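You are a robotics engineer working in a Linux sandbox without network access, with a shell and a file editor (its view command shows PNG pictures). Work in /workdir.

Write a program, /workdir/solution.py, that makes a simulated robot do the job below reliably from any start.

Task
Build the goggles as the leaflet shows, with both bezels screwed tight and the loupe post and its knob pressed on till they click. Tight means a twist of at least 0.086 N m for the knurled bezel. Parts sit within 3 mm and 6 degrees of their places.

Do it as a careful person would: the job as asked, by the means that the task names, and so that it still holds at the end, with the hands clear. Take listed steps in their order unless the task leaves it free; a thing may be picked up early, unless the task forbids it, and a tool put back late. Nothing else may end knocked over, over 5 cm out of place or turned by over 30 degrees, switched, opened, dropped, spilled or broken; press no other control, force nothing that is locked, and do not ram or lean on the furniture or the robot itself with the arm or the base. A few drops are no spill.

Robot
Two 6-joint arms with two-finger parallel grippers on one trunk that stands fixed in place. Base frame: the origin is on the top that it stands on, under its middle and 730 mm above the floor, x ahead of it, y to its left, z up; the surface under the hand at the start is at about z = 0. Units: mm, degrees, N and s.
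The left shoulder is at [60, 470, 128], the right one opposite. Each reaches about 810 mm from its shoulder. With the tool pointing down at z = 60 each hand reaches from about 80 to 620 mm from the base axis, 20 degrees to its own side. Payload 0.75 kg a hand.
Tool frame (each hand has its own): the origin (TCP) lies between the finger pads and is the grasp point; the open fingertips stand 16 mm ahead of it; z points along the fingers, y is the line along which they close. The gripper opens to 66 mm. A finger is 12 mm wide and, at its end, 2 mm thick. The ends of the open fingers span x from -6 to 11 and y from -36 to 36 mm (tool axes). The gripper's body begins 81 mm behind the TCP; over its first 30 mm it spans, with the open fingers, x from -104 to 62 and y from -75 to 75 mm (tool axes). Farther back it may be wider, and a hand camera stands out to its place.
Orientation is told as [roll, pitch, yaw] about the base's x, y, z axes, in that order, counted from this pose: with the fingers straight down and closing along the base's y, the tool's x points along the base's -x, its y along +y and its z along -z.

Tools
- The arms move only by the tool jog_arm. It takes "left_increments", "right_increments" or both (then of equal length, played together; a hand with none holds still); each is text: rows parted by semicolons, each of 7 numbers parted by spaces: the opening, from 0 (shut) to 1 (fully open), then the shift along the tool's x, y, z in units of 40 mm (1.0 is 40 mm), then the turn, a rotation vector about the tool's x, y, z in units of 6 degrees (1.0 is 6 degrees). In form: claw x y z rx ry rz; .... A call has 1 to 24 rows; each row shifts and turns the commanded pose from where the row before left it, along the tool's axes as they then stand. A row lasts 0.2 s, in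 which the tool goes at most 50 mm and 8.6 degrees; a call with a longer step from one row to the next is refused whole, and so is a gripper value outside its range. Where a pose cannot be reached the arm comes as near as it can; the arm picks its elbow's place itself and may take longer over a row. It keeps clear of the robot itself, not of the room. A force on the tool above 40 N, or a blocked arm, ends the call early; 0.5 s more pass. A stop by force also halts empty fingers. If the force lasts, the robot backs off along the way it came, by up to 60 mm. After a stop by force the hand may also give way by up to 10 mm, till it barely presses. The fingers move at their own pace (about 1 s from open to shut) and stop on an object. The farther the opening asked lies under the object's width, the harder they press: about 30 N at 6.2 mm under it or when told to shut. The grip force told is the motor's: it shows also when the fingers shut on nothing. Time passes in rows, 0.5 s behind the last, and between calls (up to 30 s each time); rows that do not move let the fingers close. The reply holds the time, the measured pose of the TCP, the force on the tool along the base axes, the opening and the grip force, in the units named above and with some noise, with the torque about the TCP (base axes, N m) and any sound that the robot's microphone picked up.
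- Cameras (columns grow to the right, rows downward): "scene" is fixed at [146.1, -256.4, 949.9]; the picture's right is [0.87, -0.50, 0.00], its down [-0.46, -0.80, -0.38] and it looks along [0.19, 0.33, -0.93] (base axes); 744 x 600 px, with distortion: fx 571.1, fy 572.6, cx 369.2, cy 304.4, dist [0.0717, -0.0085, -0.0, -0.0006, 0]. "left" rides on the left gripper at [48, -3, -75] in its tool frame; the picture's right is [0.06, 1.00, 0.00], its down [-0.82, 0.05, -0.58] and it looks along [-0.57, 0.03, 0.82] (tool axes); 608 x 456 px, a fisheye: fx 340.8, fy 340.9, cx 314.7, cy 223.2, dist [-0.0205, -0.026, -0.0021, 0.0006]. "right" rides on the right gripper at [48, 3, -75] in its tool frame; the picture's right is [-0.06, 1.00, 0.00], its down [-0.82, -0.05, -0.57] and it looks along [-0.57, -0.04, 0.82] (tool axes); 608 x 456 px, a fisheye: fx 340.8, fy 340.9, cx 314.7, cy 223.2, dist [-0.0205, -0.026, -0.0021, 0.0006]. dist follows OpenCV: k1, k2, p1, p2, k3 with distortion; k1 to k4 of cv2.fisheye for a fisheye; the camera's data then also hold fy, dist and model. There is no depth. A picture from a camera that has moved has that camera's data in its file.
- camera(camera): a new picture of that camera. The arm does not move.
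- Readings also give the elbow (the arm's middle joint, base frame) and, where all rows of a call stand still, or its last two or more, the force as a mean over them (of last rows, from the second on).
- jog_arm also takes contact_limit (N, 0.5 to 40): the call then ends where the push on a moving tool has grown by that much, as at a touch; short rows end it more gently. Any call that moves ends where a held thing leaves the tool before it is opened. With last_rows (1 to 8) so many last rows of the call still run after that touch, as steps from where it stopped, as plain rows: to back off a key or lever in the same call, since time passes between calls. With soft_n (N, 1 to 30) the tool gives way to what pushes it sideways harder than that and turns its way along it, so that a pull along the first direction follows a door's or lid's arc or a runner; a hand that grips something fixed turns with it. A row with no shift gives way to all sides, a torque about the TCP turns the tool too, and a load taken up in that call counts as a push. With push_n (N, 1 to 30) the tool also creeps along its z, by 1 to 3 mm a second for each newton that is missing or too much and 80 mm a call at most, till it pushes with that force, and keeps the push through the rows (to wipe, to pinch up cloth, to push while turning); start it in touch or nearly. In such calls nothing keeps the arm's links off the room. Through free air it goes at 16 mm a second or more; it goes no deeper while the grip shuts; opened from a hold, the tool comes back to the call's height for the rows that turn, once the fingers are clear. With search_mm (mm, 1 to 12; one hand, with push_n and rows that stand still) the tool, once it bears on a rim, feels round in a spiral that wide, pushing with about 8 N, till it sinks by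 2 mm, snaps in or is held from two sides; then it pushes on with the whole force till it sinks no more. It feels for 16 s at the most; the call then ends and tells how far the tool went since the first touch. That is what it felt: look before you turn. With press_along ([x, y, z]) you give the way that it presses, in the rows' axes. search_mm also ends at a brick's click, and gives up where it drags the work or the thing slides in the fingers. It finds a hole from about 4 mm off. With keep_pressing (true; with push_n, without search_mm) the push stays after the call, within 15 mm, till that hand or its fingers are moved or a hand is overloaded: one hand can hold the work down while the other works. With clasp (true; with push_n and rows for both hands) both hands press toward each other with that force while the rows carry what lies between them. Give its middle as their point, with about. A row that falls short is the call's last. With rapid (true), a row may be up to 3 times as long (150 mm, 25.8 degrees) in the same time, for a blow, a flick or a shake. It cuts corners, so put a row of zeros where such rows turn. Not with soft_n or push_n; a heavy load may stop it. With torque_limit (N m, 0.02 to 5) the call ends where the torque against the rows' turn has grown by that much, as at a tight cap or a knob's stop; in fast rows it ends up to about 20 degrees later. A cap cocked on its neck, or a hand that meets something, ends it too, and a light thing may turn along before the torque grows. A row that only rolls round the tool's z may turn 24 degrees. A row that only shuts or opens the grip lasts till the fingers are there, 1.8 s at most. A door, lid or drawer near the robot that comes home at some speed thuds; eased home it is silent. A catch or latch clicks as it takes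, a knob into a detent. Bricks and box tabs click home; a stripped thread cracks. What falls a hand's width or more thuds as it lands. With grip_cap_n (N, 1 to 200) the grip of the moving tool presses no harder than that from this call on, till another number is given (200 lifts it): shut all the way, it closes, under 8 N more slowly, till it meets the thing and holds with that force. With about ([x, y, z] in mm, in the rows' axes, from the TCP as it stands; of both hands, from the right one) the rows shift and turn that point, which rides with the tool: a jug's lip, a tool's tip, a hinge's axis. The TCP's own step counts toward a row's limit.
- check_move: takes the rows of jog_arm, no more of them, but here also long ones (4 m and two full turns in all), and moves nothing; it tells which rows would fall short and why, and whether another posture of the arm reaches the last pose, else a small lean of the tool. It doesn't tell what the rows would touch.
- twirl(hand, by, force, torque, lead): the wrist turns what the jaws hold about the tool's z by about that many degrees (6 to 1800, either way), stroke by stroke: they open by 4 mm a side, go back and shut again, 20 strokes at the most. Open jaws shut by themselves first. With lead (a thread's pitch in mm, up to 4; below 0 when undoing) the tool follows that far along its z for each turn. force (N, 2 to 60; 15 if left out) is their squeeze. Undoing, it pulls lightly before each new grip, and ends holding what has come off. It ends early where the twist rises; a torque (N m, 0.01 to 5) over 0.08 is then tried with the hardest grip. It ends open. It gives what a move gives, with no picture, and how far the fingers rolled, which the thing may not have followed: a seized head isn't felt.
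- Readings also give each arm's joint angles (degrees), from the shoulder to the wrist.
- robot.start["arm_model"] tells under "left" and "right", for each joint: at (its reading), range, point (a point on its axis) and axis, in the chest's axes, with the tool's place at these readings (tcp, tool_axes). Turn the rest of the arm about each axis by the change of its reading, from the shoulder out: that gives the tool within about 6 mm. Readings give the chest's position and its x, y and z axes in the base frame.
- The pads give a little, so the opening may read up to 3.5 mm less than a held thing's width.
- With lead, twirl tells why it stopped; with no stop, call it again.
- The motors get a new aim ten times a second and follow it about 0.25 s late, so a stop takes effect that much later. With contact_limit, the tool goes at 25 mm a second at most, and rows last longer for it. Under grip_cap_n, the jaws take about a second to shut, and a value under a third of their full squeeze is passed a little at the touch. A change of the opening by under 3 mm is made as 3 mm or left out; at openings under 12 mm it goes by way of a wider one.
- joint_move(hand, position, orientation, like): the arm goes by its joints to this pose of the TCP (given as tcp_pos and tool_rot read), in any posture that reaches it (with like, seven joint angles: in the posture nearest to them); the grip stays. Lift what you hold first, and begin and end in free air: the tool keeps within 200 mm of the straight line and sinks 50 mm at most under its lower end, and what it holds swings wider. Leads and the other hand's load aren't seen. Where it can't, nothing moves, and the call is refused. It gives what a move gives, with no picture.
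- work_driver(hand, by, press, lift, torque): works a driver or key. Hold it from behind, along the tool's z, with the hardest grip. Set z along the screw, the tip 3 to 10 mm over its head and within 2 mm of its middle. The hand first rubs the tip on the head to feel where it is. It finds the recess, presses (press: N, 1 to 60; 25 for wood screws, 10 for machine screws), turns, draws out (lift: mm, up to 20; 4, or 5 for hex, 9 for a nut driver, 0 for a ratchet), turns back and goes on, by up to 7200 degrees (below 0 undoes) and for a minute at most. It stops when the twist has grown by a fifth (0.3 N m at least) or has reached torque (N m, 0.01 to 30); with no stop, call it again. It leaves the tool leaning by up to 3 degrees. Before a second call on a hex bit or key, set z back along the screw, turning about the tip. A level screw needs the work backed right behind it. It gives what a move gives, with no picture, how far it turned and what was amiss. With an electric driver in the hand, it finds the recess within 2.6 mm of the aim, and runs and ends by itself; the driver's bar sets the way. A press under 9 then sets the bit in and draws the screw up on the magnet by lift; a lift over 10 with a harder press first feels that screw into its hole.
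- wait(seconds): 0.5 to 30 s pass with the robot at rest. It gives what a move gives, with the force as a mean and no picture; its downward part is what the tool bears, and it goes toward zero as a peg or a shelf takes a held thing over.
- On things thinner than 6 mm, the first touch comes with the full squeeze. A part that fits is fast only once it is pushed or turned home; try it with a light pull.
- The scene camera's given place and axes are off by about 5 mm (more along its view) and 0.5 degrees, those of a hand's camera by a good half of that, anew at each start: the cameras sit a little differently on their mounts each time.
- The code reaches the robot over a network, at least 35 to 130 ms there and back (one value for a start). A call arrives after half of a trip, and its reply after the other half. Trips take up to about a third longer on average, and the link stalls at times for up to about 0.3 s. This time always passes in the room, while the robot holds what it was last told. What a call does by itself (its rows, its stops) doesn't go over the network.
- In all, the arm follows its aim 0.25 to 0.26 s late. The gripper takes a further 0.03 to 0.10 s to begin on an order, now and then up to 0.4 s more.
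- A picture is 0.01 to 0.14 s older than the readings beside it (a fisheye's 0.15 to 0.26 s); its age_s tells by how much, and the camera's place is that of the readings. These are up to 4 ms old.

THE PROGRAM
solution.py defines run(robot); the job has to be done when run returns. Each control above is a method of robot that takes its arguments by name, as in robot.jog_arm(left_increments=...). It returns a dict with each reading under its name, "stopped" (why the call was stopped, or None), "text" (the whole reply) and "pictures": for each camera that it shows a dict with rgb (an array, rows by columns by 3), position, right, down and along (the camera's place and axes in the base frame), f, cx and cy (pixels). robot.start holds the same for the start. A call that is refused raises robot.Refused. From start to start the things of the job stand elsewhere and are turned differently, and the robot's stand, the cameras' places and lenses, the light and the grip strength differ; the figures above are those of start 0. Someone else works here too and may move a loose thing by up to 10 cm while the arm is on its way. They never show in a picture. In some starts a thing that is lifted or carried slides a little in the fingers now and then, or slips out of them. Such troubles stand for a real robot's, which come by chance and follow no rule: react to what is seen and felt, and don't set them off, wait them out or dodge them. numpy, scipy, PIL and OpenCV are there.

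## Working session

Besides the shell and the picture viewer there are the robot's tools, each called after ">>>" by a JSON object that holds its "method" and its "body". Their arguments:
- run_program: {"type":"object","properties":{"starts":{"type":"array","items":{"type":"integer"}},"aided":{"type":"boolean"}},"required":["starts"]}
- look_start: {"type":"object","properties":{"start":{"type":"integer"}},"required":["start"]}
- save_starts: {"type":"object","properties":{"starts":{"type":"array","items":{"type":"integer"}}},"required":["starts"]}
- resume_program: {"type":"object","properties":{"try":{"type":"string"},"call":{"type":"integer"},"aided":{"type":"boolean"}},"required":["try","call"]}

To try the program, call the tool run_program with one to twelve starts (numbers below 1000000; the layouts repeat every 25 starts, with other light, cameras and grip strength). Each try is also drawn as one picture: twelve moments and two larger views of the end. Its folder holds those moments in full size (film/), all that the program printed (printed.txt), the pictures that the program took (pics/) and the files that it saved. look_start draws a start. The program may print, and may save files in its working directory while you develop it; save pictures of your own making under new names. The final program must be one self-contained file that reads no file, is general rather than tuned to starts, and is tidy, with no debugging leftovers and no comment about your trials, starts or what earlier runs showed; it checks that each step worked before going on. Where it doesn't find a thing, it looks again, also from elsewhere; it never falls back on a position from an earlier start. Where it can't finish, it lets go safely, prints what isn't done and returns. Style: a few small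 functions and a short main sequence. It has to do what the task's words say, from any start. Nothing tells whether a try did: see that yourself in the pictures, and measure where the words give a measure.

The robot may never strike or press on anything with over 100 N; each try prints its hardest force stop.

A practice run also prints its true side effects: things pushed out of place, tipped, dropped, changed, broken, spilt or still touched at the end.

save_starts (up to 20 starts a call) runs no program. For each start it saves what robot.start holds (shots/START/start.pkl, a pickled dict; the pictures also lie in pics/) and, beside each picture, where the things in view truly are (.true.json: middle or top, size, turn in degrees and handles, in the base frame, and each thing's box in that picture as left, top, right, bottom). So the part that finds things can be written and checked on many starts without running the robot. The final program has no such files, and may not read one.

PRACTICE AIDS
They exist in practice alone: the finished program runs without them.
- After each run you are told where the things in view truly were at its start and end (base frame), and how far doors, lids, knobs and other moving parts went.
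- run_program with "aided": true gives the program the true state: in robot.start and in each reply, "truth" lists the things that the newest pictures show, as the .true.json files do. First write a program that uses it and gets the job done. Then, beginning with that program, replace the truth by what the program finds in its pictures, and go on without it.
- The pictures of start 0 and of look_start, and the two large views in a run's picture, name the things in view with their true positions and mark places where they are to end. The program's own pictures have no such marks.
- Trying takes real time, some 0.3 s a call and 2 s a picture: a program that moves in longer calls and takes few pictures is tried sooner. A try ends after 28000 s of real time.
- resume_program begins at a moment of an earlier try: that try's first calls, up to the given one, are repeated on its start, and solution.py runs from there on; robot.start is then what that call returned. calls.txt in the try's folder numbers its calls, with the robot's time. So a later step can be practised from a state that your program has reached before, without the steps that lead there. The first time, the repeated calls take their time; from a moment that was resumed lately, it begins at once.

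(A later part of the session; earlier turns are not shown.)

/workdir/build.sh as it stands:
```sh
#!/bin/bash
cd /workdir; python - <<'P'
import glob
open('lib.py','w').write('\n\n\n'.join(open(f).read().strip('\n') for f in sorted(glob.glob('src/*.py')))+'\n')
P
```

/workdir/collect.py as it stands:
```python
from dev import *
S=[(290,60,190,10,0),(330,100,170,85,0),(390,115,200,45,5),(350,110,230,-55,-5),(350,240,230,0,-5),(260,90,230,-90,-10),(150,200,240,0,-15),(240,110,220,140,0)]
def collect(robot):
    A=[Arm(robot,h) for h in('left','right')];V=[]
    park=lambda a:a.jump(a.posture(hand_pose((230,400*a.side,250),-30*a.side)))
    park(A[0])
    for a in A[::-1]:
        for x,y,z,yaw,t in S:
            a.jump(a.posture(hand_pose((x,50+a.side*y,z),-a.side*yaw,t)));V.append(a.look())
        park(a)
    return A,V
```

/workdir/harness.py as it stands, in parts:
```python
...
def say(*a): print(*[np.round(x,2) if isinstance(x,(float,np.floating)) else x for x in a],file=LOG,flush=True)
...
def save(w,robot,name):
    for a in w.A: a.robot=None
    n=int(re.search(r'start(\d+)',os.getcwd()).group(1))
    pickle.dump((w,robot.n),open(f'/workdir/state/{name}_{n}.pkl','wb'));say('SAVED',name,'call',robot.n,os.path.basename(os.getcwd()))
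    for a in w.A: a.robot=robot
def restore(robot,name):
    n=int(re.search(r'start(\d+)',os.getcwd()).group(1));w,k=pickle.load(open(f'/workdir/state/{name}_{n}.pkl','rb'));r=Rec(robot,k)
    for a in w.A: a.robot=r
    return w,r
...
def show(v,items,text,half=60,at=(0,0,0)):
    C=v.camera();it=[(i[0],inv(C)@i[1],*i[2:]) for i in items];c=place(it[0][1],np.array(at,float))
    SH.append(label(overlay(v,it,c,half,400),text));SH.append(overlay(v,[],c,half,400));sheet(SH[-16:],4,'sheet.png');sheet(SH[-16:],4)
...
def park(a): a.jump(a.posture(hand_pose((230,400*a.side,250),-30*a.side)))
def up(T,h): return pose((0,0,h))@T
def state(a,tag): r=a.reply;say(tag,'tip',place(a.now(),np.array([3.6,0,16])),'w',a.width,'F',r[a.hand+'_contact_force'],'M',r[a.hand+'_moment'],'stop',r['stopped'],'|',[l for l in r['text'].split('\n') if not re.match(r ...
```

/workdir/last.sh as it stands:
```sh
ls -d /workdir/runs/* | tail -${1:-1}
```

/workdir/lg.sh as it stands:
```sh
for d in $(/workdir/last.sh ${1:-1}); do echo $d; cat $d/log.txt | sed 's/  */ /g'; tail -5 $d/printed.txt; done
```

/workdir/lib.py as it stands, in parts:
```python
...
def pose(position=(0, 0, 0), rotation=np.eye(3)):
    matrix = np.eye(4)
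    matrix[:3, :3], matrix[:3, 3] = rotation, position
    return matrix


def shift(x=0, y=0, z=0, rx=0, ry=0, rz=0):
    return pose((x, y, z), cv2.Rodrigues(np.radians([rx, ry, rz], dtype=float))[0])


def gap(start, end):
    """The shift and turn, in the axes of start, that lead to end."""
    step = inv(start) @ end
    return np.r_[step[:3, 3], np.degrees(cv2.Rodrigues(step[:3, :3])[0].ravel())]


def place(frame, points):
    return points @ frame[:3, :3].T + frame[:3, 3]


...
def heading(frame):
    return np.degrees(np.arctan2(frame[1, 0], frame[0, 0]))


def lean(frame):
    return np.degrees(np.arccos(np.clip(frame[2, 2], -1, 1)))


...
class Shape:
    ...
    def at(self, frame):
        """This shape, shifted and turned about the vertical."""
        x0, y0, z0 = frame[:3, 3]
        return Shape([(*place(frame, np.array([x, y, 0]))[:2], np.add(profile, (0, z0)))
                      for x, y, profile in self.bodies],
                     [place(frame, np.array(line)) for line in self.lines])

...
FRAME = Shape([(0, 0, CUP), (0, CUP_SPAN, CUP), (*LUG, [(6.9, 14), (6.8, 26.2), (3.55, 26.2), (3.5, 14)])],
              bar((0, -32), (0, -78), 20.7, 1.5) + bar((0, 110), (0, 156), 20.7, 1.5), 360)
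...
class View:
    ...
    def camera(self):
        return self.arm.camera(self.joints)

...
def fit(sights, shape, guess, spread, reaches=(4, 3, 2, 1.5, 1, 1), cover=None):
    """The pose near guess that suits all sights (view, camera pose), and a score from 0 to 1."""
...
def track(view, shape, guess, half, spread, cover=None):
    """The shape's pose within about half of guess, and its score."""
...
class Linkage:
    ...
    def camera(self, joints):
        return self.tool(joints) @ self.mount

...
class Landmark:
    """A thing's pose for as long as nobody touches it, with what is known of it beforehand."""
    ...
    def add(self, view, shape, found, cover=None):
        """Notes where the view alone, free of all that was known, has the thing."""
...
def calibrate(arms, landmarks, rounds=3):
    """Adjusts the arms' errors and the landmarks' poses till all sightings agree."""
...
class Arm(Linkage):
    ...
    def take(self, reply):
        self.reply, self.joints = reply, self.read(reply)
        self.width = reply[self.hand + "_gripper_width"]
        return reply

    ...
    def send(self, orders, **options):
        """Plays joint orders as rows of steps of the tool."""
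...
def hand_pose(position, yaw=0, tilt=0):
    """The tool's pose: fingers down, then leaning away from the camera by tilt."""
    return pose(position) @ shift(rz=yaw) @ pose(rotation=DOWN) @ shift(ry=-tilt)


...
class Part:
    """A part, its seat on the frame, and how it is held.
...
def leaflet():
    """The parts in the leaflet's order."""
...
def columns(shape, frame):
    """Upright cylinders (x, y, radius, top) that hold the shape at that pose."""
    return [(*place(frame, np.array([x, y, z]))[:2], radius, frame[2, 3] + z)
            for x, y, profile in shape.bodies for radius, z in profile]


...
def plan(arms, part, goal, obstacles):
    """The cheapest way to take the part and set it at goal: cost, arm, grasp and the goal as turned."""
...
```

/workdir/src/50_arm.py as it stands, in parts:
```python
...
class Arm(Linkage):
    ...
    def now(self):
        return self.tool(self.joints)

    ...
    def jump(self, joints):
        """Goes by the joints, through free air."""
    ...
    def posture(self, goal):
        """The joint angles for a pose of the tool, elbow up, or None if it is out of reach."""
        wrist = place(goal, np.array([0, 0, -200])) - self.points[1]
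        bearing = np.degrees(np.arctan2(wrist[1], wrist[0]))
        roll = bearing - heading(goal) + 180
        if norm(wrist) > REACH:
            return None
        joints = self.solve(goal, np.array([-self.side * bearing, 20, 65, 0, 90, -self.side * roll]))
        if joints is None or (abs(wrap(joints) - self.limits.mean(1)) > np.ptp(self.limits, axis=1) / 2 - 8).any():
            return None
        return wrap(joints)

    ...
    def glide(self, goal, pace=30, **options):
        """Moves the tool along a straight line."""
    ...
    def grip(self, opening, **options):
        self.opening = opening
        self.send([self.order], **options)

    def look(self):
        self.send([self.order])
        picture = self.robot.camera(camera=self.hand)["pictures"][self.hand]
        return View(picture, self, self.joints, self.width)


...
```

```bash
cd /workdir; sed -i 's|np.ptp(self.limits, axis=1) / 2 - 8|np.ptp(self.limits, axis=1) / 2 - 4|' src/50_arm.py; ./build.sh
cat > acts.py <<'E'
from harness import *
KEYS='green orange copper silver knurledL knurledR loupe large small copperk'.split()
def setup(w):
    w.parts=leaflet();w.frame=Part('frame',FRAME,(0,0),np.eye(4),0,(0,0,0),0);w.frame.mark=w.P['goggle'];w.done=[]
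    for p,k in zip(w.parts,KEYS): p.mark=w.P[k]
    w.fixed=[(*p.mark.pose[:2,3],13,19) for p in w.parts[:4]]+[(*w.parts[6].mark.pose[:2,3],9,20)]
def obstacles(w,but=None): return w.fixed+columns(w.frame.shape,w.frame.mark.pose)+[c for q in w.parts if q is not but and q not in w.done for c in columns(q.shape,q.mark.pose)]
def resee(w,v,p,half=6,cover=None):
    m=p.mark;tl=m.spread[3]>1
    T,s=track(v,p.shape,m.pose,half,[3,3,1,*([3,3] if tl else [.5,.5]),3],cover);d=gap(m.pose,T)
    if s>.45:
        if norm(d[:2])>1.5 or abs(d[5])>1.5 or getattr(m,'touched',0):
            p.mark=m=Landmark(pose((*T[:2,3],m.guess[2,3]))@shift(rz=heading(T)),[50,50,*m.spread[2:5],50]);m.pose=T;w.M.append(m)
        m.add(v,p.shape,T,cover);calibrate(w.A,w.M,2)
        T,s=fit([(v,v.camera())],p.shape,m.pose,[2,2,.3,.2,.2,2],(2,1.5,1,1),cover)
    say(' see',p.name,'score',s,'moved',d,'at',T[:3,3]);return T
def top(p): return p.shape.points[:,2].max()
def settle(a,G,P,*tol):
    n=a.robot.n;ok=a.settle(G,P,*tol);say(' settle',ok,a.robot.n-n,'miss',place(a.now(),P)-place(G,P),'ang',gap(G,a.now())[3:]);return ok
def relax(a): a.order=a.joints-a.sag
def pick(w,a,p,hold):
    G=p.mark.pose@hold;P=place(inv(hold),p.grip);over=top(p)-p.grip[2]
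    a.grip(min(66,p.width+12))
    a.jump(a.posture(up(G,50+over)) if a.now()[2,3]<0 else next(j for j in (a.posture(up(G,h)) for h in (130,100,70,50)) if j is not None))
    a.glide(up(G,over+22));v=a.look();T=resee(w,v,p);G=T@hold
    a.glide(up(G,min(over,14)+6),pace=12);settle(a,up(G,min(over,14)+4),P,1,2,4)
    v=a.look();T=resee(w,v,p);G=T@hold;show(v,[(p.shape,T)],p.name,45,p.grip)
    thin=top(p)<6
    if not thin: a.glide(up(G,2),pace=5)
    settle(a,G,P,.8,*((.6,.8) if thin else (1.5,1.5)))
    a.grip(0);H=inv(a.now())@T;H[1,3]-=place(H,p.grip)[1];say(' shut',a.width,a.reply[a.hand+'_grasp_force'])
    a.glide(up(a.now(),25),pace=6);state(a,' lifted');return inhand(a,a.look(),p,H,1)
def inhand(a,v,p,H,pic=0):
    g=pose(p.grip);sh=p.shape.at(inv(g));N,s=fit([(v,a.mount)],sh,H@g,[1.5,1.5,1,3,3,3]);N=N@inv(g)
    say(' inhand',s,gap(H,N),place(N,p.grip))
    if pic: show(v,[(p.shape,a.now()@N)],'held',45,p.grip)
    return N
def carry(w,a,p,H,D):
    A=a.now()@H;line=np.linspace(A[:3,3],D[:3,3],30);o=np.array(obstacles(w,p))
    near=(np.hypot(line[:,0,None]-o[:,0],line[:,1,None]-o[:,1])-o[:,2]).min(0)<55
    z=max(o[near,3].max()+15,D[2,3],A[2,3])
    a.glide(up(a.now(),z-A[2,3]));a.glide(up(D,z-D[2,3])@inv(H));a.glide(D@inv(H),pace=12)
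def both(w,a,p,H,pic=None):
    v=a.look();H=inhand(a,v,p,H);cover=p.shape.at(inv(w.frame.mark.pose)@a.now()@H);F=resee(w,v,w.frame,cover=cover)
    if pic: show(v,[(p.shape,a.now()@H),(w.frame.shape,F,cover)],pic,45,p.grip)
    return H,F
def offer(w,p):
    """pick p and hover it over its entry"""
    F=w.frame.mark.pose;E=p.seat.copy();E[2,3]=p.entry
    c,a,hold,D=plan(w.A,p,F@(up(E,2) if top(p)<6 else p.seat),obstacles(w,p));say('==',p.name,a.hand,c,'tilt',180-lean(hold),'yaw',heading(D@hold)+180)
    for b in w.A:
        if b is not a and abs(b.now()[1,3])<380: park(b)
    E=inv(F)@D;E[2,3]=p.entry;H=pick(w,a,p,hold);carry(w,a,p,H,up(F@E,18));H,F=both(w,a,p,H)
    a.glide(up(F@E,5)@inv(H),pace=6);settle(a,up(F@E,3)@inv(H),place(H,p.axis),.8,1.5,4);H,F=both(w,a,p,H,'over')
    settle(a,up(F@E,2)@inv(H),place(H,p.axis),.4,1.2,2.5);w.cur=a,p,H,E,F;return w.cur
def rel(w,tag=''):
    a,p,H,E,F=w.cur;d=gap(F@E@pose(p.axis),a.now()@H@pose(p.axis));say(' rel',tag,d);return d
def leave(w,a,p,h=30):
    a.grip(min(66,p.width+8));a.glide(up(a.now(),h),pace=8);w.frame.mark.touched=1
    v=a.look();F=resee(w,v,w.frame,cover=p.shape.at(p.seat));S=F@w.cur[3];S[2,3]=F[2,3]+p.seat[2,3]
    T,s=fit([(v,v.camera())],p.shape,S,[1,1,3,3,3,3],cover=w.frame.shape.at(inv(S)@F));say(' seated',s,gap(S,T));show(v,[(p.shape,T)],'after',45,p.grip)
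    w.frame.shape=w.frame.shape+p.shape.at(p.seat);w.done.append(p)
E
cat > solution.py <<'E'
import sys; sys.path.insert(0,'/workdir')
from acts import *
def run(robot):
    w,r=restore(robot,'survey');setup(w)
    for p in w.parts[:4]:
        a,p,H,E,F=offer(w,p);rel(w);leave(w,a,p)
    save(w,r,'discs');offer(w,w.parts[4]);rel(w);save(w,r,'bezel1')
E
```

```text
(no output)
```

>>> {"method": "resume_program", "body": {"try": "015_start2", "call": 51}}

```text
start 2: the program ran to its end; ended at 220 s after 192 calls; force stops 0; side effects: gg bezel l is still touched; picture: runs/020_start2/film.png
truly, at the start (base frame, mm): goggle frame middle [325.0, 50.0, 27.0], turned -90.0 degrees; green lens middle [350.0, -165.0, 21.0], turned -90.0 degrees; orange lens middle [415.0, 220.0, 21.0], turned -90.0 degrees; copper cog fret middle [415.0, -110.0, 21.0], turned -90.0 degrees; silver cross fret middle [350.0, 265.0, 21.0], turned -90.0 degrees; large loupe middle [455.0, 37.0, 15.0], turned -4.0 degrees; small loupe middle [479.0, -111.0, 15.0], turned -110.0 degrees; knurled bezel middle [275.0, 225.0, 15.0], turned -90.0 degrees; knurled bezel middle [241.0, -208.0, 15.0], turned -128.0 degrees; loupe post middle [440.0, -35.0, 40.0], turned -90.0 degrees; copper knob middle [485.0, -177.0, 17.0], turned -17.0 degrees; beige project board middle [370.0, 50.0, 10.0], turned -90.0 degrees; goggles leaflet middle [640.0, 50.0, 133.0], turned -90.0 degrees
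truly, at the end (base frame, mm): goggle frame middle [325.0, 50.0, 27.0], turned -90.0 degrees; green lens middle [325.0, 89.0, 41.0], turned -75.0 degrees; orange lens middle [325.0, 11.0, 41.0], turned -118.0 degrees; copper cog fret middle [326.0, 90.0, 46.0], turned -87.0 degrees; silver cross fret middle [325.0, 11.0, 44.0], turned -90.0 degrees; large loupe middle [455.0, 37.0, 15.0], turned -3.0 degrees; small loupe middle [479.0, -111.0, 15.0], turned -110.0 degrees; knurled bezel middle [325.0, 90.0, 53.0], turned -91.0 degrees; knurled bezel middle [241.0, -208.0, 15.0], turned -128.0 degrees; loupe post middle [440.0, -35.0, 40.0], turned -90.0 degrees; copper knob middle [485.0, -177.0, 17.0], turned -17.0 degrees; beige project board middle [370.0, 50.0, 10.0], turned -90.0 degrees; goggles leaflet middle [640.0, 50.0, 133.0], turned -90.0 degrees
```

```bash
cd /workdir; ./lg.sh | cut -c1-190
```

```text
/workdir/runs/020_start2
== green lens right 9.36 tilt 20.0 yaw 59.95
 see green lens score 0.73 moved [-1.39 -0.48 0.88 0.17 0.27 -0. ] at [ 349.51 -165.24 19.26]
 settle True 0 miss [-0.41 0.65 2.12] ang [ 0.03 0.19 -0.15]
 see green lens score 0.71 moved [-0.37 0.12 0.16 0.31 0.29 0. ] at [ 349.59 -165.21 19.19]
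 settle True 6 miss [ 0.41 0.07 -0.06] ang [-0.41 -2.49 0.08]
 shut 46.2 32.8
 lifted tip [ 350.93 -165.11 48.71] w 46.2 F [-0.2, 0.0, -3.4] M [0.11, -0.06, -0.05] stop None | ["right joints allow a turn about the tool's z of: [170.0, -180.0]"]
 inhand 0.74 [-0.23 -0.25 0.68 -0.17 0.22 -0.01] [ 6.04 -0.01 15.36]
 inhand 0.79 [ 0.2 0.31 -0.51 0.33 -0.17 -0. ] [ 5.91 0.05 15.97]
 see frame score 0.59 moved [ 0.39 0.3 -0.12 0.24 0.01 0.35] at [325.12 11.28 8.84]
 settle True 10 miss [-0.51 -0.56 -1.26] ang [ 0.04 0.88 -0.02]
 inhand 0.77 [-0.34 -0.4 0.53 -0.22 0.53 -0.01] [ 6.18 0.01 15.29]
 see frame score 0.57 moved [ 0.2 0.49 -0.01 0.05 -0.15 0.08] at [325.09 11.44 8.77]
 settle True 18 miss [-0.15 0.24 0.17] ang [-0.36 1.14 0.06]
 rel [-0.08 0.28 2.17 -0.56 1.05 0.08]
 see frame score 0.64 moved [ 0.53 0.14 0.03 0.08 -0.27 0.04] at [325.11 11.24 9.05]
 seated 0.77 [-0.43 -0.57 0.68 -1.59 0.28 -0.01]
== orange lens left 4.97 tilt 0.0 yaw 299.96
 see orange lens score 0.85 moved [ 0.83 0.41 0.55 -0.45 -0.63 0. ] at [415.46 220.62 19.31]
 settle True 0 miss [-0.87 0.13 2.52] ang [ 0.09 -0. 0.1 ]
 see orange lens score 0.85 moved [ 0.53 0.56 0.46 -0.44 -0.65 -0.01] at [415.37 220.7 19.28]
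 settle True 5 miss [ 0.26 -0. 0.15] ang [ 0.24 -0.73 -0.25]
 shut 46.1 32.8
 lifted tip [413.45 222.44 44.86] w 46.1 F [0.5, 0.2, -4.1] M [-0.11, -0.11, 0.04] stop None | ["left joints allow a turn about the tool's z of: [170.0, -170.0]"]
 inhand 0.83 [ 0.04 0.1 -0.48 -0.02 -1.35 -0. ] [ 2.17 0.1 14.25]
 inhand 0.76 [ 0.09 -0. 0.07 -0.41 0.05 0.01] [ 2.1 0.15 14.18]
 see frame score 0.67 moved [ 0.23 -0.05 -0.29 -0.66 -0.14 -0.3 ] at [325.43 11.24 8.87]
 settle True 0 miss [-0.03 0.22 0.6 ] ang [ 0.2 0.2 -0.08]
 inhand 0.79 [-0.1 -0. 0.11 0.21 -0.19 -0. ] [ 2.19 0.09 14.07]
 see frame score 0.65 moved [ 0.22 -0.23 -0.2 -0.29 -0.21 -0.12] at [325.49 11.04 8.91]
 settle True 0 miss [0.01 0.34 1.31] ang [-0.02 0.06 -0.04]
 rel [-0.15 0.29 3.31 0.05 0.04 0.04]
 see frame score 0.73 moved [-0.27 -0.05 -0.41 -0.27 -0.02 0.07] at [325.1 11.15 8.73]
 seated 0.78 [-0.15 0.19 0.6 0.7 -1.05 0. ]
== cog fret right 10.86 tilt 20.0 yaw 59.93
 see cog fret score 0.68 moved [-0.49 0. 0.66 -0.27 0.43 -0.01] at [ 414.65 -110.14 19.37]
 settle True 0 miss [-0.35 0.07 3.91] ang [-0.13 0.12 0.07]
 see cog fret score 0.67 moved [-0.62 -0.3 0.86 -0.54 0.12 -0. ] at [ 414.47 -110.35 19.66]
 settle True 4 miss [-0.28 0.19 0.04] ang [ 0.36 -0.96 0.22]
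 shut 45.9 33.2
 lifted tip [ 414.14 -108.04 44.74] w 45.9 F [0.9, 1.1, -4.7] M [0.06, -0.08, 0.0] stop None | ["right joints allow a turn about the tool's z of: [190.0, -150.0]"]
 inhand 0.61 [ 0.56 1.15 0.41 -0.37 -0.42 0. ] [ 4.95 0.11 16.18]
 inhand 0.64 [-0.06 -0.09 0.06 -0.04 0.42 0.01] [ 5.03 0.12 16.09]
 see frame score 0.56 moved [-0.61 -0.27 0.49 -0.11 0.38 -0.06] at [324.71 10.92 9.16]
 settle True 2 miss [ 0.44 0.5 -0.28] ang [-0.16 -0.24 0.23]
 inhand 0.67 [ 0.12 0.12 -0.1 0.19 -0.34 0.01] [ 4.91 0.08 16.24]
 see frame score 0.58 moved [ 0.31 0.07 -0.23 0.09 0.46 0.32] at [325.14 11.02 8.89]
 settle True 1 miss [0.13 0.31 0.25] ang [ 0.16 -0.68 0.33]
 rel [ 0.12 0.3 2.25 0.56 -0.37 -0.37]
 see frame score 0.59 moved [-0.89 -0.47 0.86 -0.64 0.33 -0.43] at [324.48 10.78 9.2 ]
 seated 0.53 [ 0.47 0.36 0.47 -1.69 1.45 0.01]
== cross fret left 6.13 tilt 0.0 yaw 314.77
 see cross fret score 0.81 moved [ 0.47 -0.14 1.03 -0.4 -0.36 0. ] at [350.38 265.12 19.96]
 settle True 1 miss [ 0.58 -0.06 0.39] ang [-0.05 0.25 0.27]
 see cross fret score 0.77 moved [ 0.36 0.04 0.69 -0.18 -0. 0. ] at [350.33 265.19 19.81]
 settle True 4 miss [-0.34 -0.18 0.31] ang [-0.14 -0.93 0.13]
 shut 46.6 33.1
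 lifted tip [350.55 265.22 48.1 ] w 46.6 F [-0.2, 0.5, -3.1] M [-0.08, -0.09, 0.01] stop None | ["left joints allow a turn about the tool's z of: [160.0, -190.0]"]
 inhand 0.7 [-0.2 0.15 0.4 0.34 0.44 -0. ] [ 3.29 -0.04 15.71]
 inhand 0.71 [ 0.19 -0.24 -0.38 -0.26 -0.21 -0. ] [ 3. -0.08 16.1 ]
 see frame score 0.57 moved [ 0.64 -0. 0. -0.61 0.18 -0.03] at [325.03 10.9 9.08]
 settle True 4 miss [ 0.62 0.18 -0.62] ang [-0.08 0.25 -0.13]
 inhand 0.75 [-0.1 0.08 0.25 0.53 0.4 0. ] [ 3.12 -0.1 15.85]
 see frame score 0.57 moved [-0.02 -0.01 0.15 -0.26 0.47 0.11] at [324.98 10.91 9.05]
 settle True 5 miss [ 0.15 0.01 -0.4 ] ang [-0.05 0.74 -0.23]
 rel [0.14 0. 1.61 0.56 0.49 0.23]
 see frame score 0.62 moved [ 0.04 -0.03 -0.63 -0.49 0.22 0.12] at [325.08 10.96 8.5 ]
 seated 0.78 [ 0.24 -0.16 1.36 0.1 0.36 -0. ]
SAVED discs call 210 020_start2
== left bezel left 0.0 tilt 0.0 yaw 315.04
 see left bezel score 0.75 moved [ 0.51 -0.47 0.98 -0.29 -0.22 0. ] at [275.48 225.07 9.67]
 settle True 0 miss [-0.07 0.12 3.24] ang [0.09 0. 0.08]
 see left bezel score 0.72 moved [ 0.38 -0.53 0.56 -0.17 -0.16 -0. ] at [275.42 224.87 9.5 ]
 settle True 5 miss [-0.74 0.24 -0.35] ang [-0.14 -0.2 -0.23]
 shut 57.9 32.6
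 lifted tip [273.72 228.11 41.04] w 57.9 F [0.2, 0.4, -3.3] M [-0.11, -0.04, 0.04] stop None | ["left joints allow a turn about the tool's z of: [170.0, -170.0]"]
 inhand 0.66 [ 0.15 -0.13 0.05 -0.35 0.16 0.01] [-0.28 0.03 15.48]
 inhand 0.69 [-0.13 0.12 0.23 0.29 0.29 0.01] [-0.13 0.03 15.25]
 see frame score 0.54 moved [-0.58 1.41 1.71 0.16 1.53 -0.45] at [325. 12.34 9.94]
 settle True 1 miss [-0.21 -0.11 -0.47] ang [-0.18 0.36 -0.18]
 inhand 0.7 [-0.01 0.01 0.01 0.08 -0.02 0.01] [-0.11 0.02 15.23]
 see frame score 0.55 moved [-0.56 -0.1 0.95 0.19 0.69 0. ] at [324.8 12.09 9.79]
 settle True 6 miss [-0.01 0.32 -1.12] ang [0.2 0.52 0.45]
 rel [-0.01 0.32 0.87 0.23 0.51 -0.45]
SAVED bezel1 call 243 020_start2
```

View /workdir/pics/m.png

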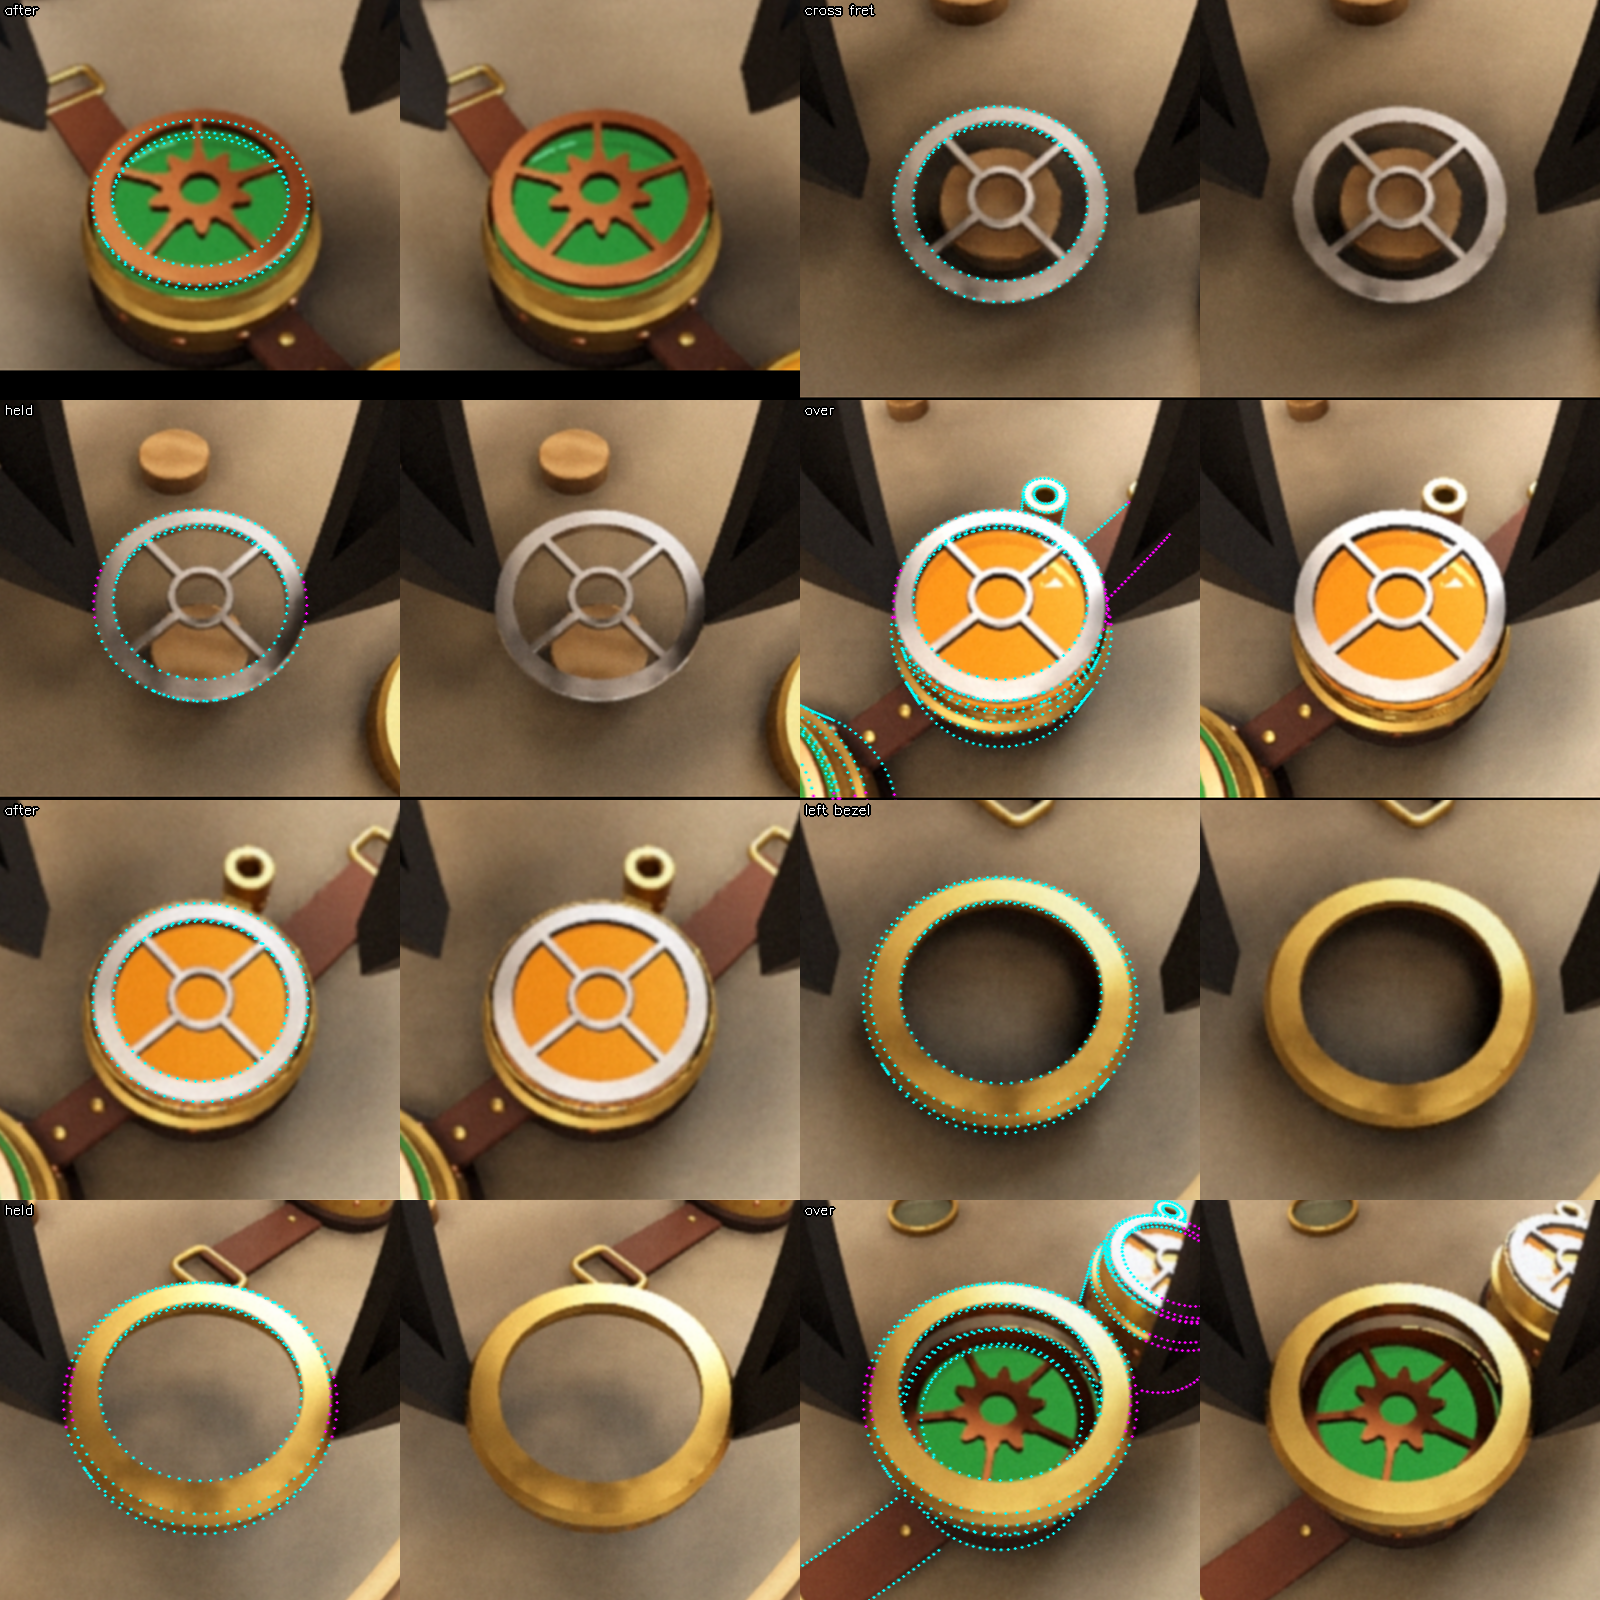

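```bash
cd /workdir; cat > solution.py <<'E'
import sys; sys.path.insert(0,'/workdir')
from acts import *
def run(robot):
    w,r=restore(robot,'bezel1');a,p,H,E,F=w.cur
    a.send([a.order]*8,push_n=4);state(a,'push');rel(w)
    a.send([a.order]*2,push_n=6,search_mm=3);state(a,'search');rel(w);relax(a)
    H,F=both(w,a,p,H,'down');w.cur=a,p,H,E,F;rel(w);save(w,r,'bezeldown')
    for k in range(3):
        a.take(r.twirl(hand=a.hand,by=360,force=15,torque=0.12,lead=2));a.opening=66;state(a,'twirl');rel(w);say(a.joints);relax(a)
        v=a.look();w.frame.mark.touched=1;F=resee(w,v,w.frame,cover=p.shape.at(p.seat))
        T,s=fit([(v,v.camera())],p.shape,F@up(p.seat,2),[1,1,3,3,3,3]);say('bezel',s,gap(F@p.seat,T));show(v,[(p.shape,T)],'tw',80)
E
```

```text
(no output)
```

>>> {"method": "resume_program", "body": {"try": "020_start2", "call": 243}}

```text
start 2: the program ran to its end; ended at 347 s after 13 calls; force stops 0; side effects: none; picture: runs/021_start2/film.png
truly, at the start (base frame, mm): goggle frame middle [325.0, 50.0, 27.0], turned -90.0 degrees; green lens middle [350.0, -165.0, 21.0], turned -90.0 degrees; orange lens middle [415.0, 220.0, 21.0], turned -90.0 degrees; copper cog fret middle [415.0, -110.0, 21.0], turned -90.0 degrees; silver cross fret middle [350.0, 265.0, 21.0], turned -90.0 degrees; large loupe middle [455.0, 37.0, 15.0], turned -4.0 degrees; small loupe middle [479.0, -111.0, 15.0], turned -110.0 degrees; knurled bezel middle [275.0, 225.0, 15.0], turned -90.0 degrees; knurled bezel middle [241.0, -208.0, 15.0], turned -128.0 degrees; loupe post middle [440.0, -35.0, 40.0], turned -90.0 degrees; copper knob middle [485.0, -177.0, 17.0], turned -17.0 degrees; beige project board middle [370.0, 50.0, 10.0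], turned -90.0 degrees; goggles leaflet middle [640.0, 50.0, 133.0], turned -90.0 degrees
truly, at the end (base frame, mm): goggle frame middle [320.0, 129.0, 27.0], turned 99.0 degrees; green lens middle [327.0, 91.0, 41.0], turned 114.0 degrees; orange lens middle [314.0, 167.0, 41.0], turned 72.0 degrees; copper cog fret middle [327.0, 91.0, 44.0], turned 103.0 degrees; silver cross fret middle [314.0, 168.0, 44.0], turned 100.0 degrees; large loupe middle [455.0, 37.0, 15.0], turned -3.0 degrees; small loupe middle [479.0, -111.0, 15.0], turned -110.0 degrees; knurled bezel middle [326.0, 91.0, 43.0], turned 80.0 degrees; knurled bezel middle [241.0, -208.0, 15.0], turned -128.0 degrees; loupe post middle [440.0, -35.0, 40.0], turned -90.0 degrees; copper knob middle [485.0, -177.0, 17.0], turned -17.0 degrees; beige project board middle [370.0, 50.0, 10.0], turned -90.0 degrees; goggles leaflet middle [640.0, 50.0, 133.0], turned -90.0 degrees
```

```bash
cd /workdir; ./lg.sh | cut -c1-700
```

```text
/workdir/runs/021_start2
push tip [322.45 92.22 42.79] w 57.9 F [0.8, -0.2, 11.3] M [0.18, -0.01, -0.02] stop None | ["left joints allow a turn about the tool's z of: [180.0, -170.0]"]
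 rel [-0.05 -0.43 -6.91 -0.09 0.41 -0.45]
search tip [319.96 98.53 40.43] w 57.9 F [4.1, -2.6, 9.6] M [0.34, -0.01, -0.05] stop None | ["left joints allow a turn about the tool's z of: [180.0, -170.0]", 'the left tool went since the first touch: [-2.4, 5.9, -2.5]']
 rel [-2.49 5.92 -9.28 -0.14 0.08 0.45]
 inhand 0.69 [-1.01 0.99 2.53 -0.12 0.04 0.01] [ 1.28 0.04 12.68]
 see frame score 0.34 moved [ 1.16 3.78 -1.57 0.71 -0.53 0.12] at [326.04 16.03 7.84]
 rel [-4.29 3.34 -5.67 -0.91 0.72 0.37]
SAVED bezeldown call 247 021_start2
twirl tip [321.37 99.62 34.1 ] w 65.9 F [-0.9, 1.9, 0.4] M [-0.09, -0.12, -0.01] stop None | ['fingers rolled: 360.0', 'strokes: 4']
 rel [ -4.62 3.65 -12.06 0.3 1.82 -46.55]
[ 52.67 26.56 86.67 3.78 70.66 -41.52]
 see frame score 0.63 moved [-3.44 6.79 -0.18 0.24 0.1 0.11] at [321.52 18.97 9.13]
bezel 0.65 [-0.05 -0.39 2.11 -0.4 -0.06 -0.01]
twirl tip [323.42 99.93 35.95] w 65.9 F [-0.2, 0.8, 1.6] M [0.09, 0.11, 0.01] stop None | ['fingers rolled: 360.0', 'strokes: 4']
 rel [ -2.52 3.99 -10.25 0.76 2.17 -45.56]
[ 52.53 26.97 85.61 3.56 71.85 -40.61]
 see frame score 0.25 moved [-2.93 -5.43 -0.39 -0. 0.18 -0.46] at [318.57 13.59 8.68]
bezel 0.18 [-0.58 0.39 3.66 2.48 1.28 -0. ]
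twirl tip [322.86 97.52 36.06] w 65.9 F [-1.6, 0.9, 0.1] M [-0.08, -0.05, 0.01] stop the twist at the wrist rose to the torque asked for | ['fingers rolled: 208.0', 'strokes: 4', 'stopped: the twist at the wrist rose to the torque asked for']
 rel [ -1.95 1.87 -10.14 1.3 2.03 -16.14]
[ 52.68 27.61 84.51 3.28 72.66 -10.94]
 see frame score 0.18 moved [ 4.44 -5.73 0.11 0.44 0.7 -0.18] at [325.94 13.28 9.17]
bezel 0.7 [-0. -0.53 0.05 -0.89 -0.86 0.01]
```

View /workdir/pics/m.png

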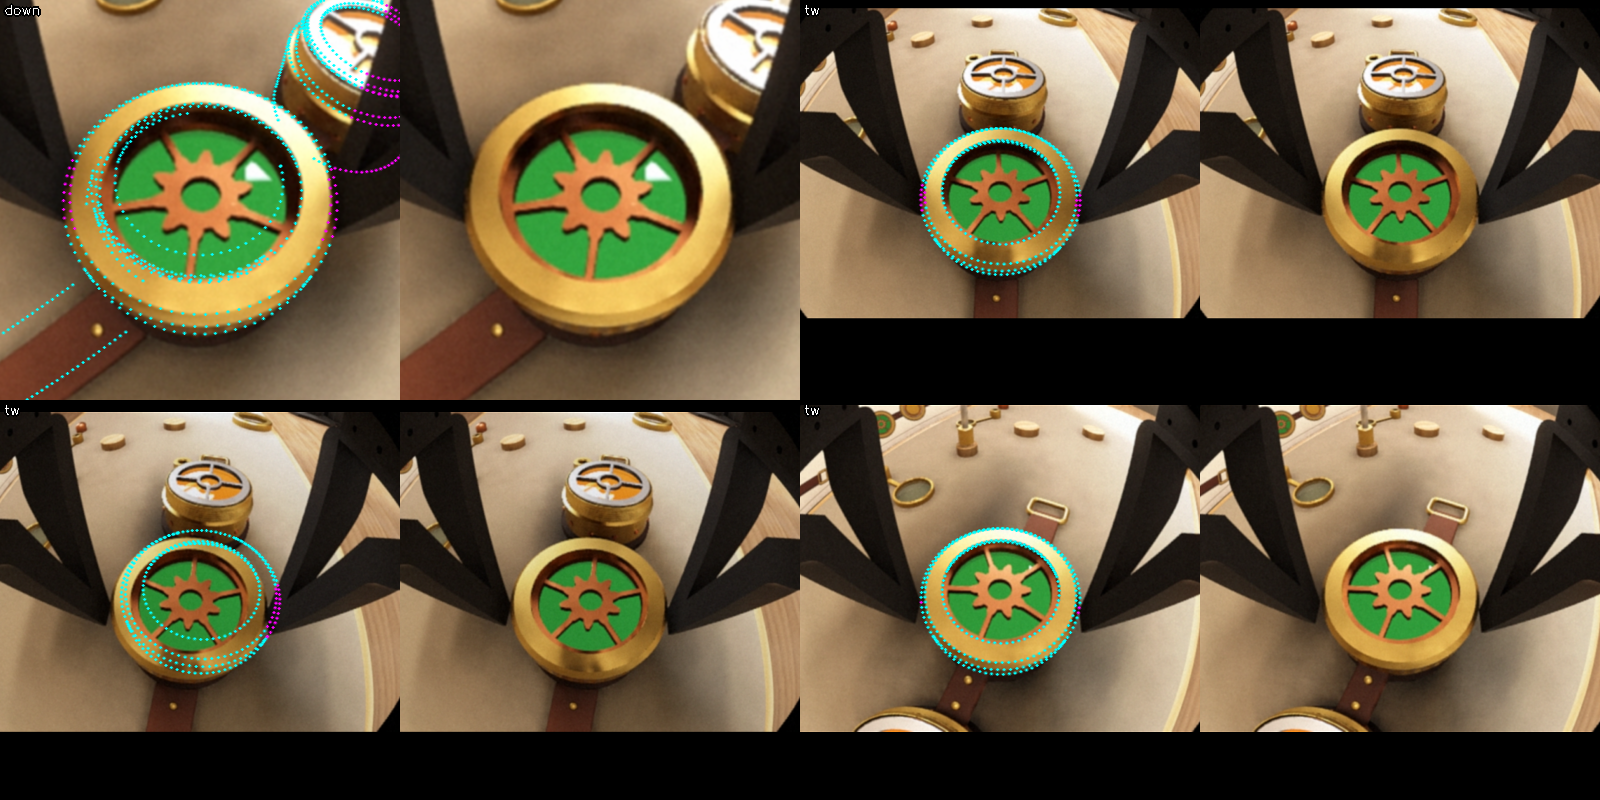

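```bash
cd /workdir; cat runs/021_start2/calls.txt | tail -14 | cut -c1-200; ls runs/021_start2/film
```

```text
243 220.2 s jog_arm
244 222.3 s jog_arm
245 239.1 s jog_arm
246 239.8 s jog_arm
247 239.9 s camera
248 289.8 s twirl
249 290.5 s jog_arm
250 290.6 s camera
251 317.8 s twirl
252 318.6 s jog_arm
253 318.6 s camera
254 345.9 s twirl
255 346.7 s jog_arm
256 346.7 s camera
00_46s.png
01_63s.png
02_74s.png
03_90s.png
04_108s.png
05_121s.png
06_142s.png
07_159s.png
08_187s.png
09_222s.png
10_290s.png
11_347s.png
```

View /workdir/runs/021_start2/film.png

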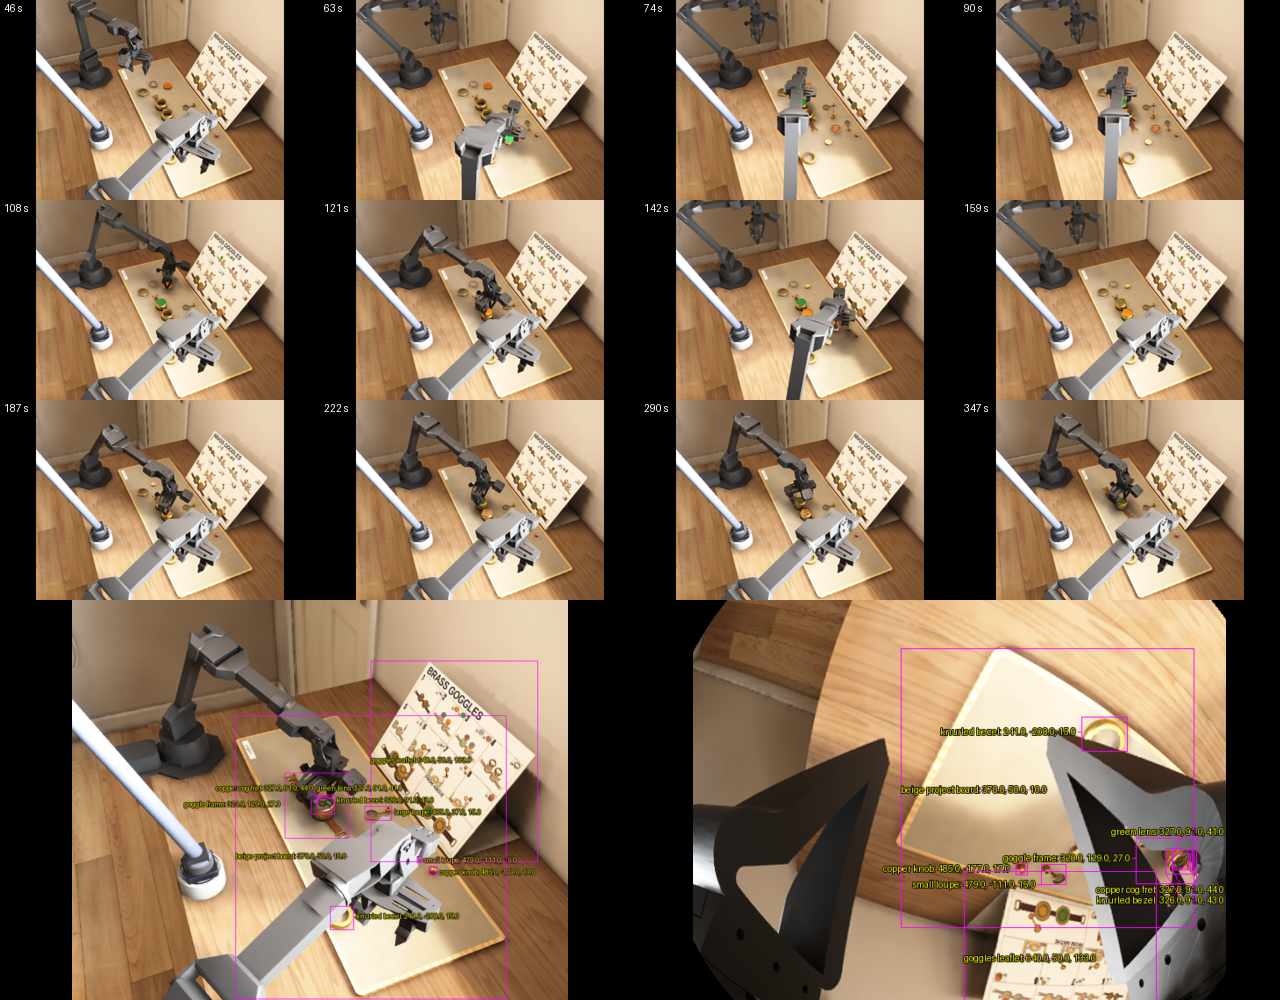

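```bash
cd /workdir
cat >> acts.py <<'E'
def downward(a): return (-a.now()[2,:3]).tolist()
def pin(w,a):
    F=w.frame.mark.pose;spot=place(F,np.array([0,39+a.side*108,1.5]));P=np.array([8.9,0,16])
    G=hand_pose(spot,heading(F)-a.side*65,40)@pose(-P);a.grip(0)
    a.jump(a.posture(up(G,70)@shift(z=-60)));a.glide(up(G,15));settle(a,up(G,6),P,2,3,6)
    a.send([a.order]*8,push_n=7,press_along=downward(a),keep_pressing=True);state(a,'pinned');say(' at',place(inv(F)@a.now(),P));relax(a)
def unpin(w,a): a.glide(up(a.now(),25));a.glide(up(a.now(),45)@shift(z=-60));park(a)
def lookbezel(w,a,p,tag):
    v=a.look();w.frame.mark.touched=1;F=resee(w,v,w.frame,cover=p.shape.at(up(p.seat,2)))
    T,s=fit([(v,v.camera())],p.shape,F@up(p.seat,2),[1,1,3,3,3,3]);say('bezel',s,gap(F@p.seat,T));show(v,[(p.shape,T)],tag,80);return T
E
cat > solution.py <<'E'
import sys; sys.path.insert(0,'/workdir')
from acts import *
def run(robot):
    w,r=restore(robot,'bezel1');a,p,H,E,F=w.cur
    a.send([a.order]*8,push_n=2);state(a,'push');rel(w);relax(a)
    a.grip(66);a.glide(up(a.now(),25),pace=8);T=lookbezel(w,a,p,'set')
    pin(w,w.R);T=lookbezel(w,a,p,'pinned')
    G=hand_pose(place(T,np.array([0,0,4.])),-10)@shift(-.5,0,-16);P=np.array([.5,0,16])
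    a.glide(up(G,16));settle(a,up(G,13),P,1,2,4);a.glide(up(G,2),pace=5);settle(a,G,P,.6,1.5,1.5);save(w,r,'twirl');say(a.joints)
    for k,(by,tq) in enumerate(((1080,.1),(360,.13),(360,.17),(360,.25))):
        a.take(r.twirl(hand=a.hand,by=by,force=15,torque=tq,lead=1));a.opening=66;state(a,'twirl');say(a.joints);relax(a);state(w.R if not w.R.take(a.reply) else w.R,'R')
        lookbezel(w,a,p,'tw')
E
```

```text
(no output)
```

>>> {"method": "resume_program", "body": {"try": "020_start2", "call": 243}}

```text
start 2: the program ran to its end; ended at 365 s after 38 calls; force stops 0; side effects: gg frame is still touched; picture: runs/022_start2/film.png
truly, at the start (base frame, mm): goggle frame middle [325.0, 50.0, 27.0], turned -90.0 degrees; green lens middle [350.0, -165.0, 21.0], turned -90.0 degrees; orange lens middle [415.0, 220.0, 21.0], turned -90.0 degrees; copper cog fret middle [415.0, -110.0, 21.0], turned -90.0 degrees; silver cross fret middle [350.0, 265.0, 21.0], turned -90.0 degrees; large loupe middle [455.0, 37.0, 15.0], turned -4.0 degrees; small loupe middle [479.0, -111.0, 15.0], turned -110.0 degrees; knurled bezel middle [275.0, 225.0, 15.0], turned -90.0 degrees; knurled bezel middle [241.0, -208.0, 15.0], turned -128.0 degrees; loupe post middle [440.0, -35.0, 40.0], turned -90.0 degrees; copper knob middle [485.0, -177.0, 17.0], turned -17.0 degrees; beige project board middle [370.0, 50.0, 10.0], turned -90.0 degrees; goggles leaflet middle [640.0, 50.0, 133.0], turned -90.0 degrees
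truly, at the end (base frame, mm): goggle frame middle [325.0, 50.0, 27.0], turned -90.0 degrees; green lens middle [325.0, 89.0, 41.0], turned -75.0 degrees; orange lens middle [325.0, 11.0, 41.0], turned -118.0 degrees; copper cog fret middle [325.0, 89.0, 44.0], turned -97.0 degrees; silver cross fret middle [325.0, 11.0, 44.0], turned -90.0 degrees; large loupe middle [455.0, 37.0, 15.0], turned -3.0 degrees; small loupe middle [479.0, -111.0, 15.0], turned -110.0 degrees; knurled bezel middle [325.0, 89.0, 43.0], turned -114.0 degrees; knurled bezel middle [241.0, -208.0, 15.0], turned -128.0 degrees; loupe post middle [440.0, -35.0, 40.0], turned -90.0 degrees; copper knob middle [485.0, -177.0, 17.0], turned -17.0 degrees; beige project board middle [370.0, 50.0, 10.0], turned -90.0 degrees; goggles leaflet middle [640.0, 50.0, 133.0], turned -90.0 degrees
```

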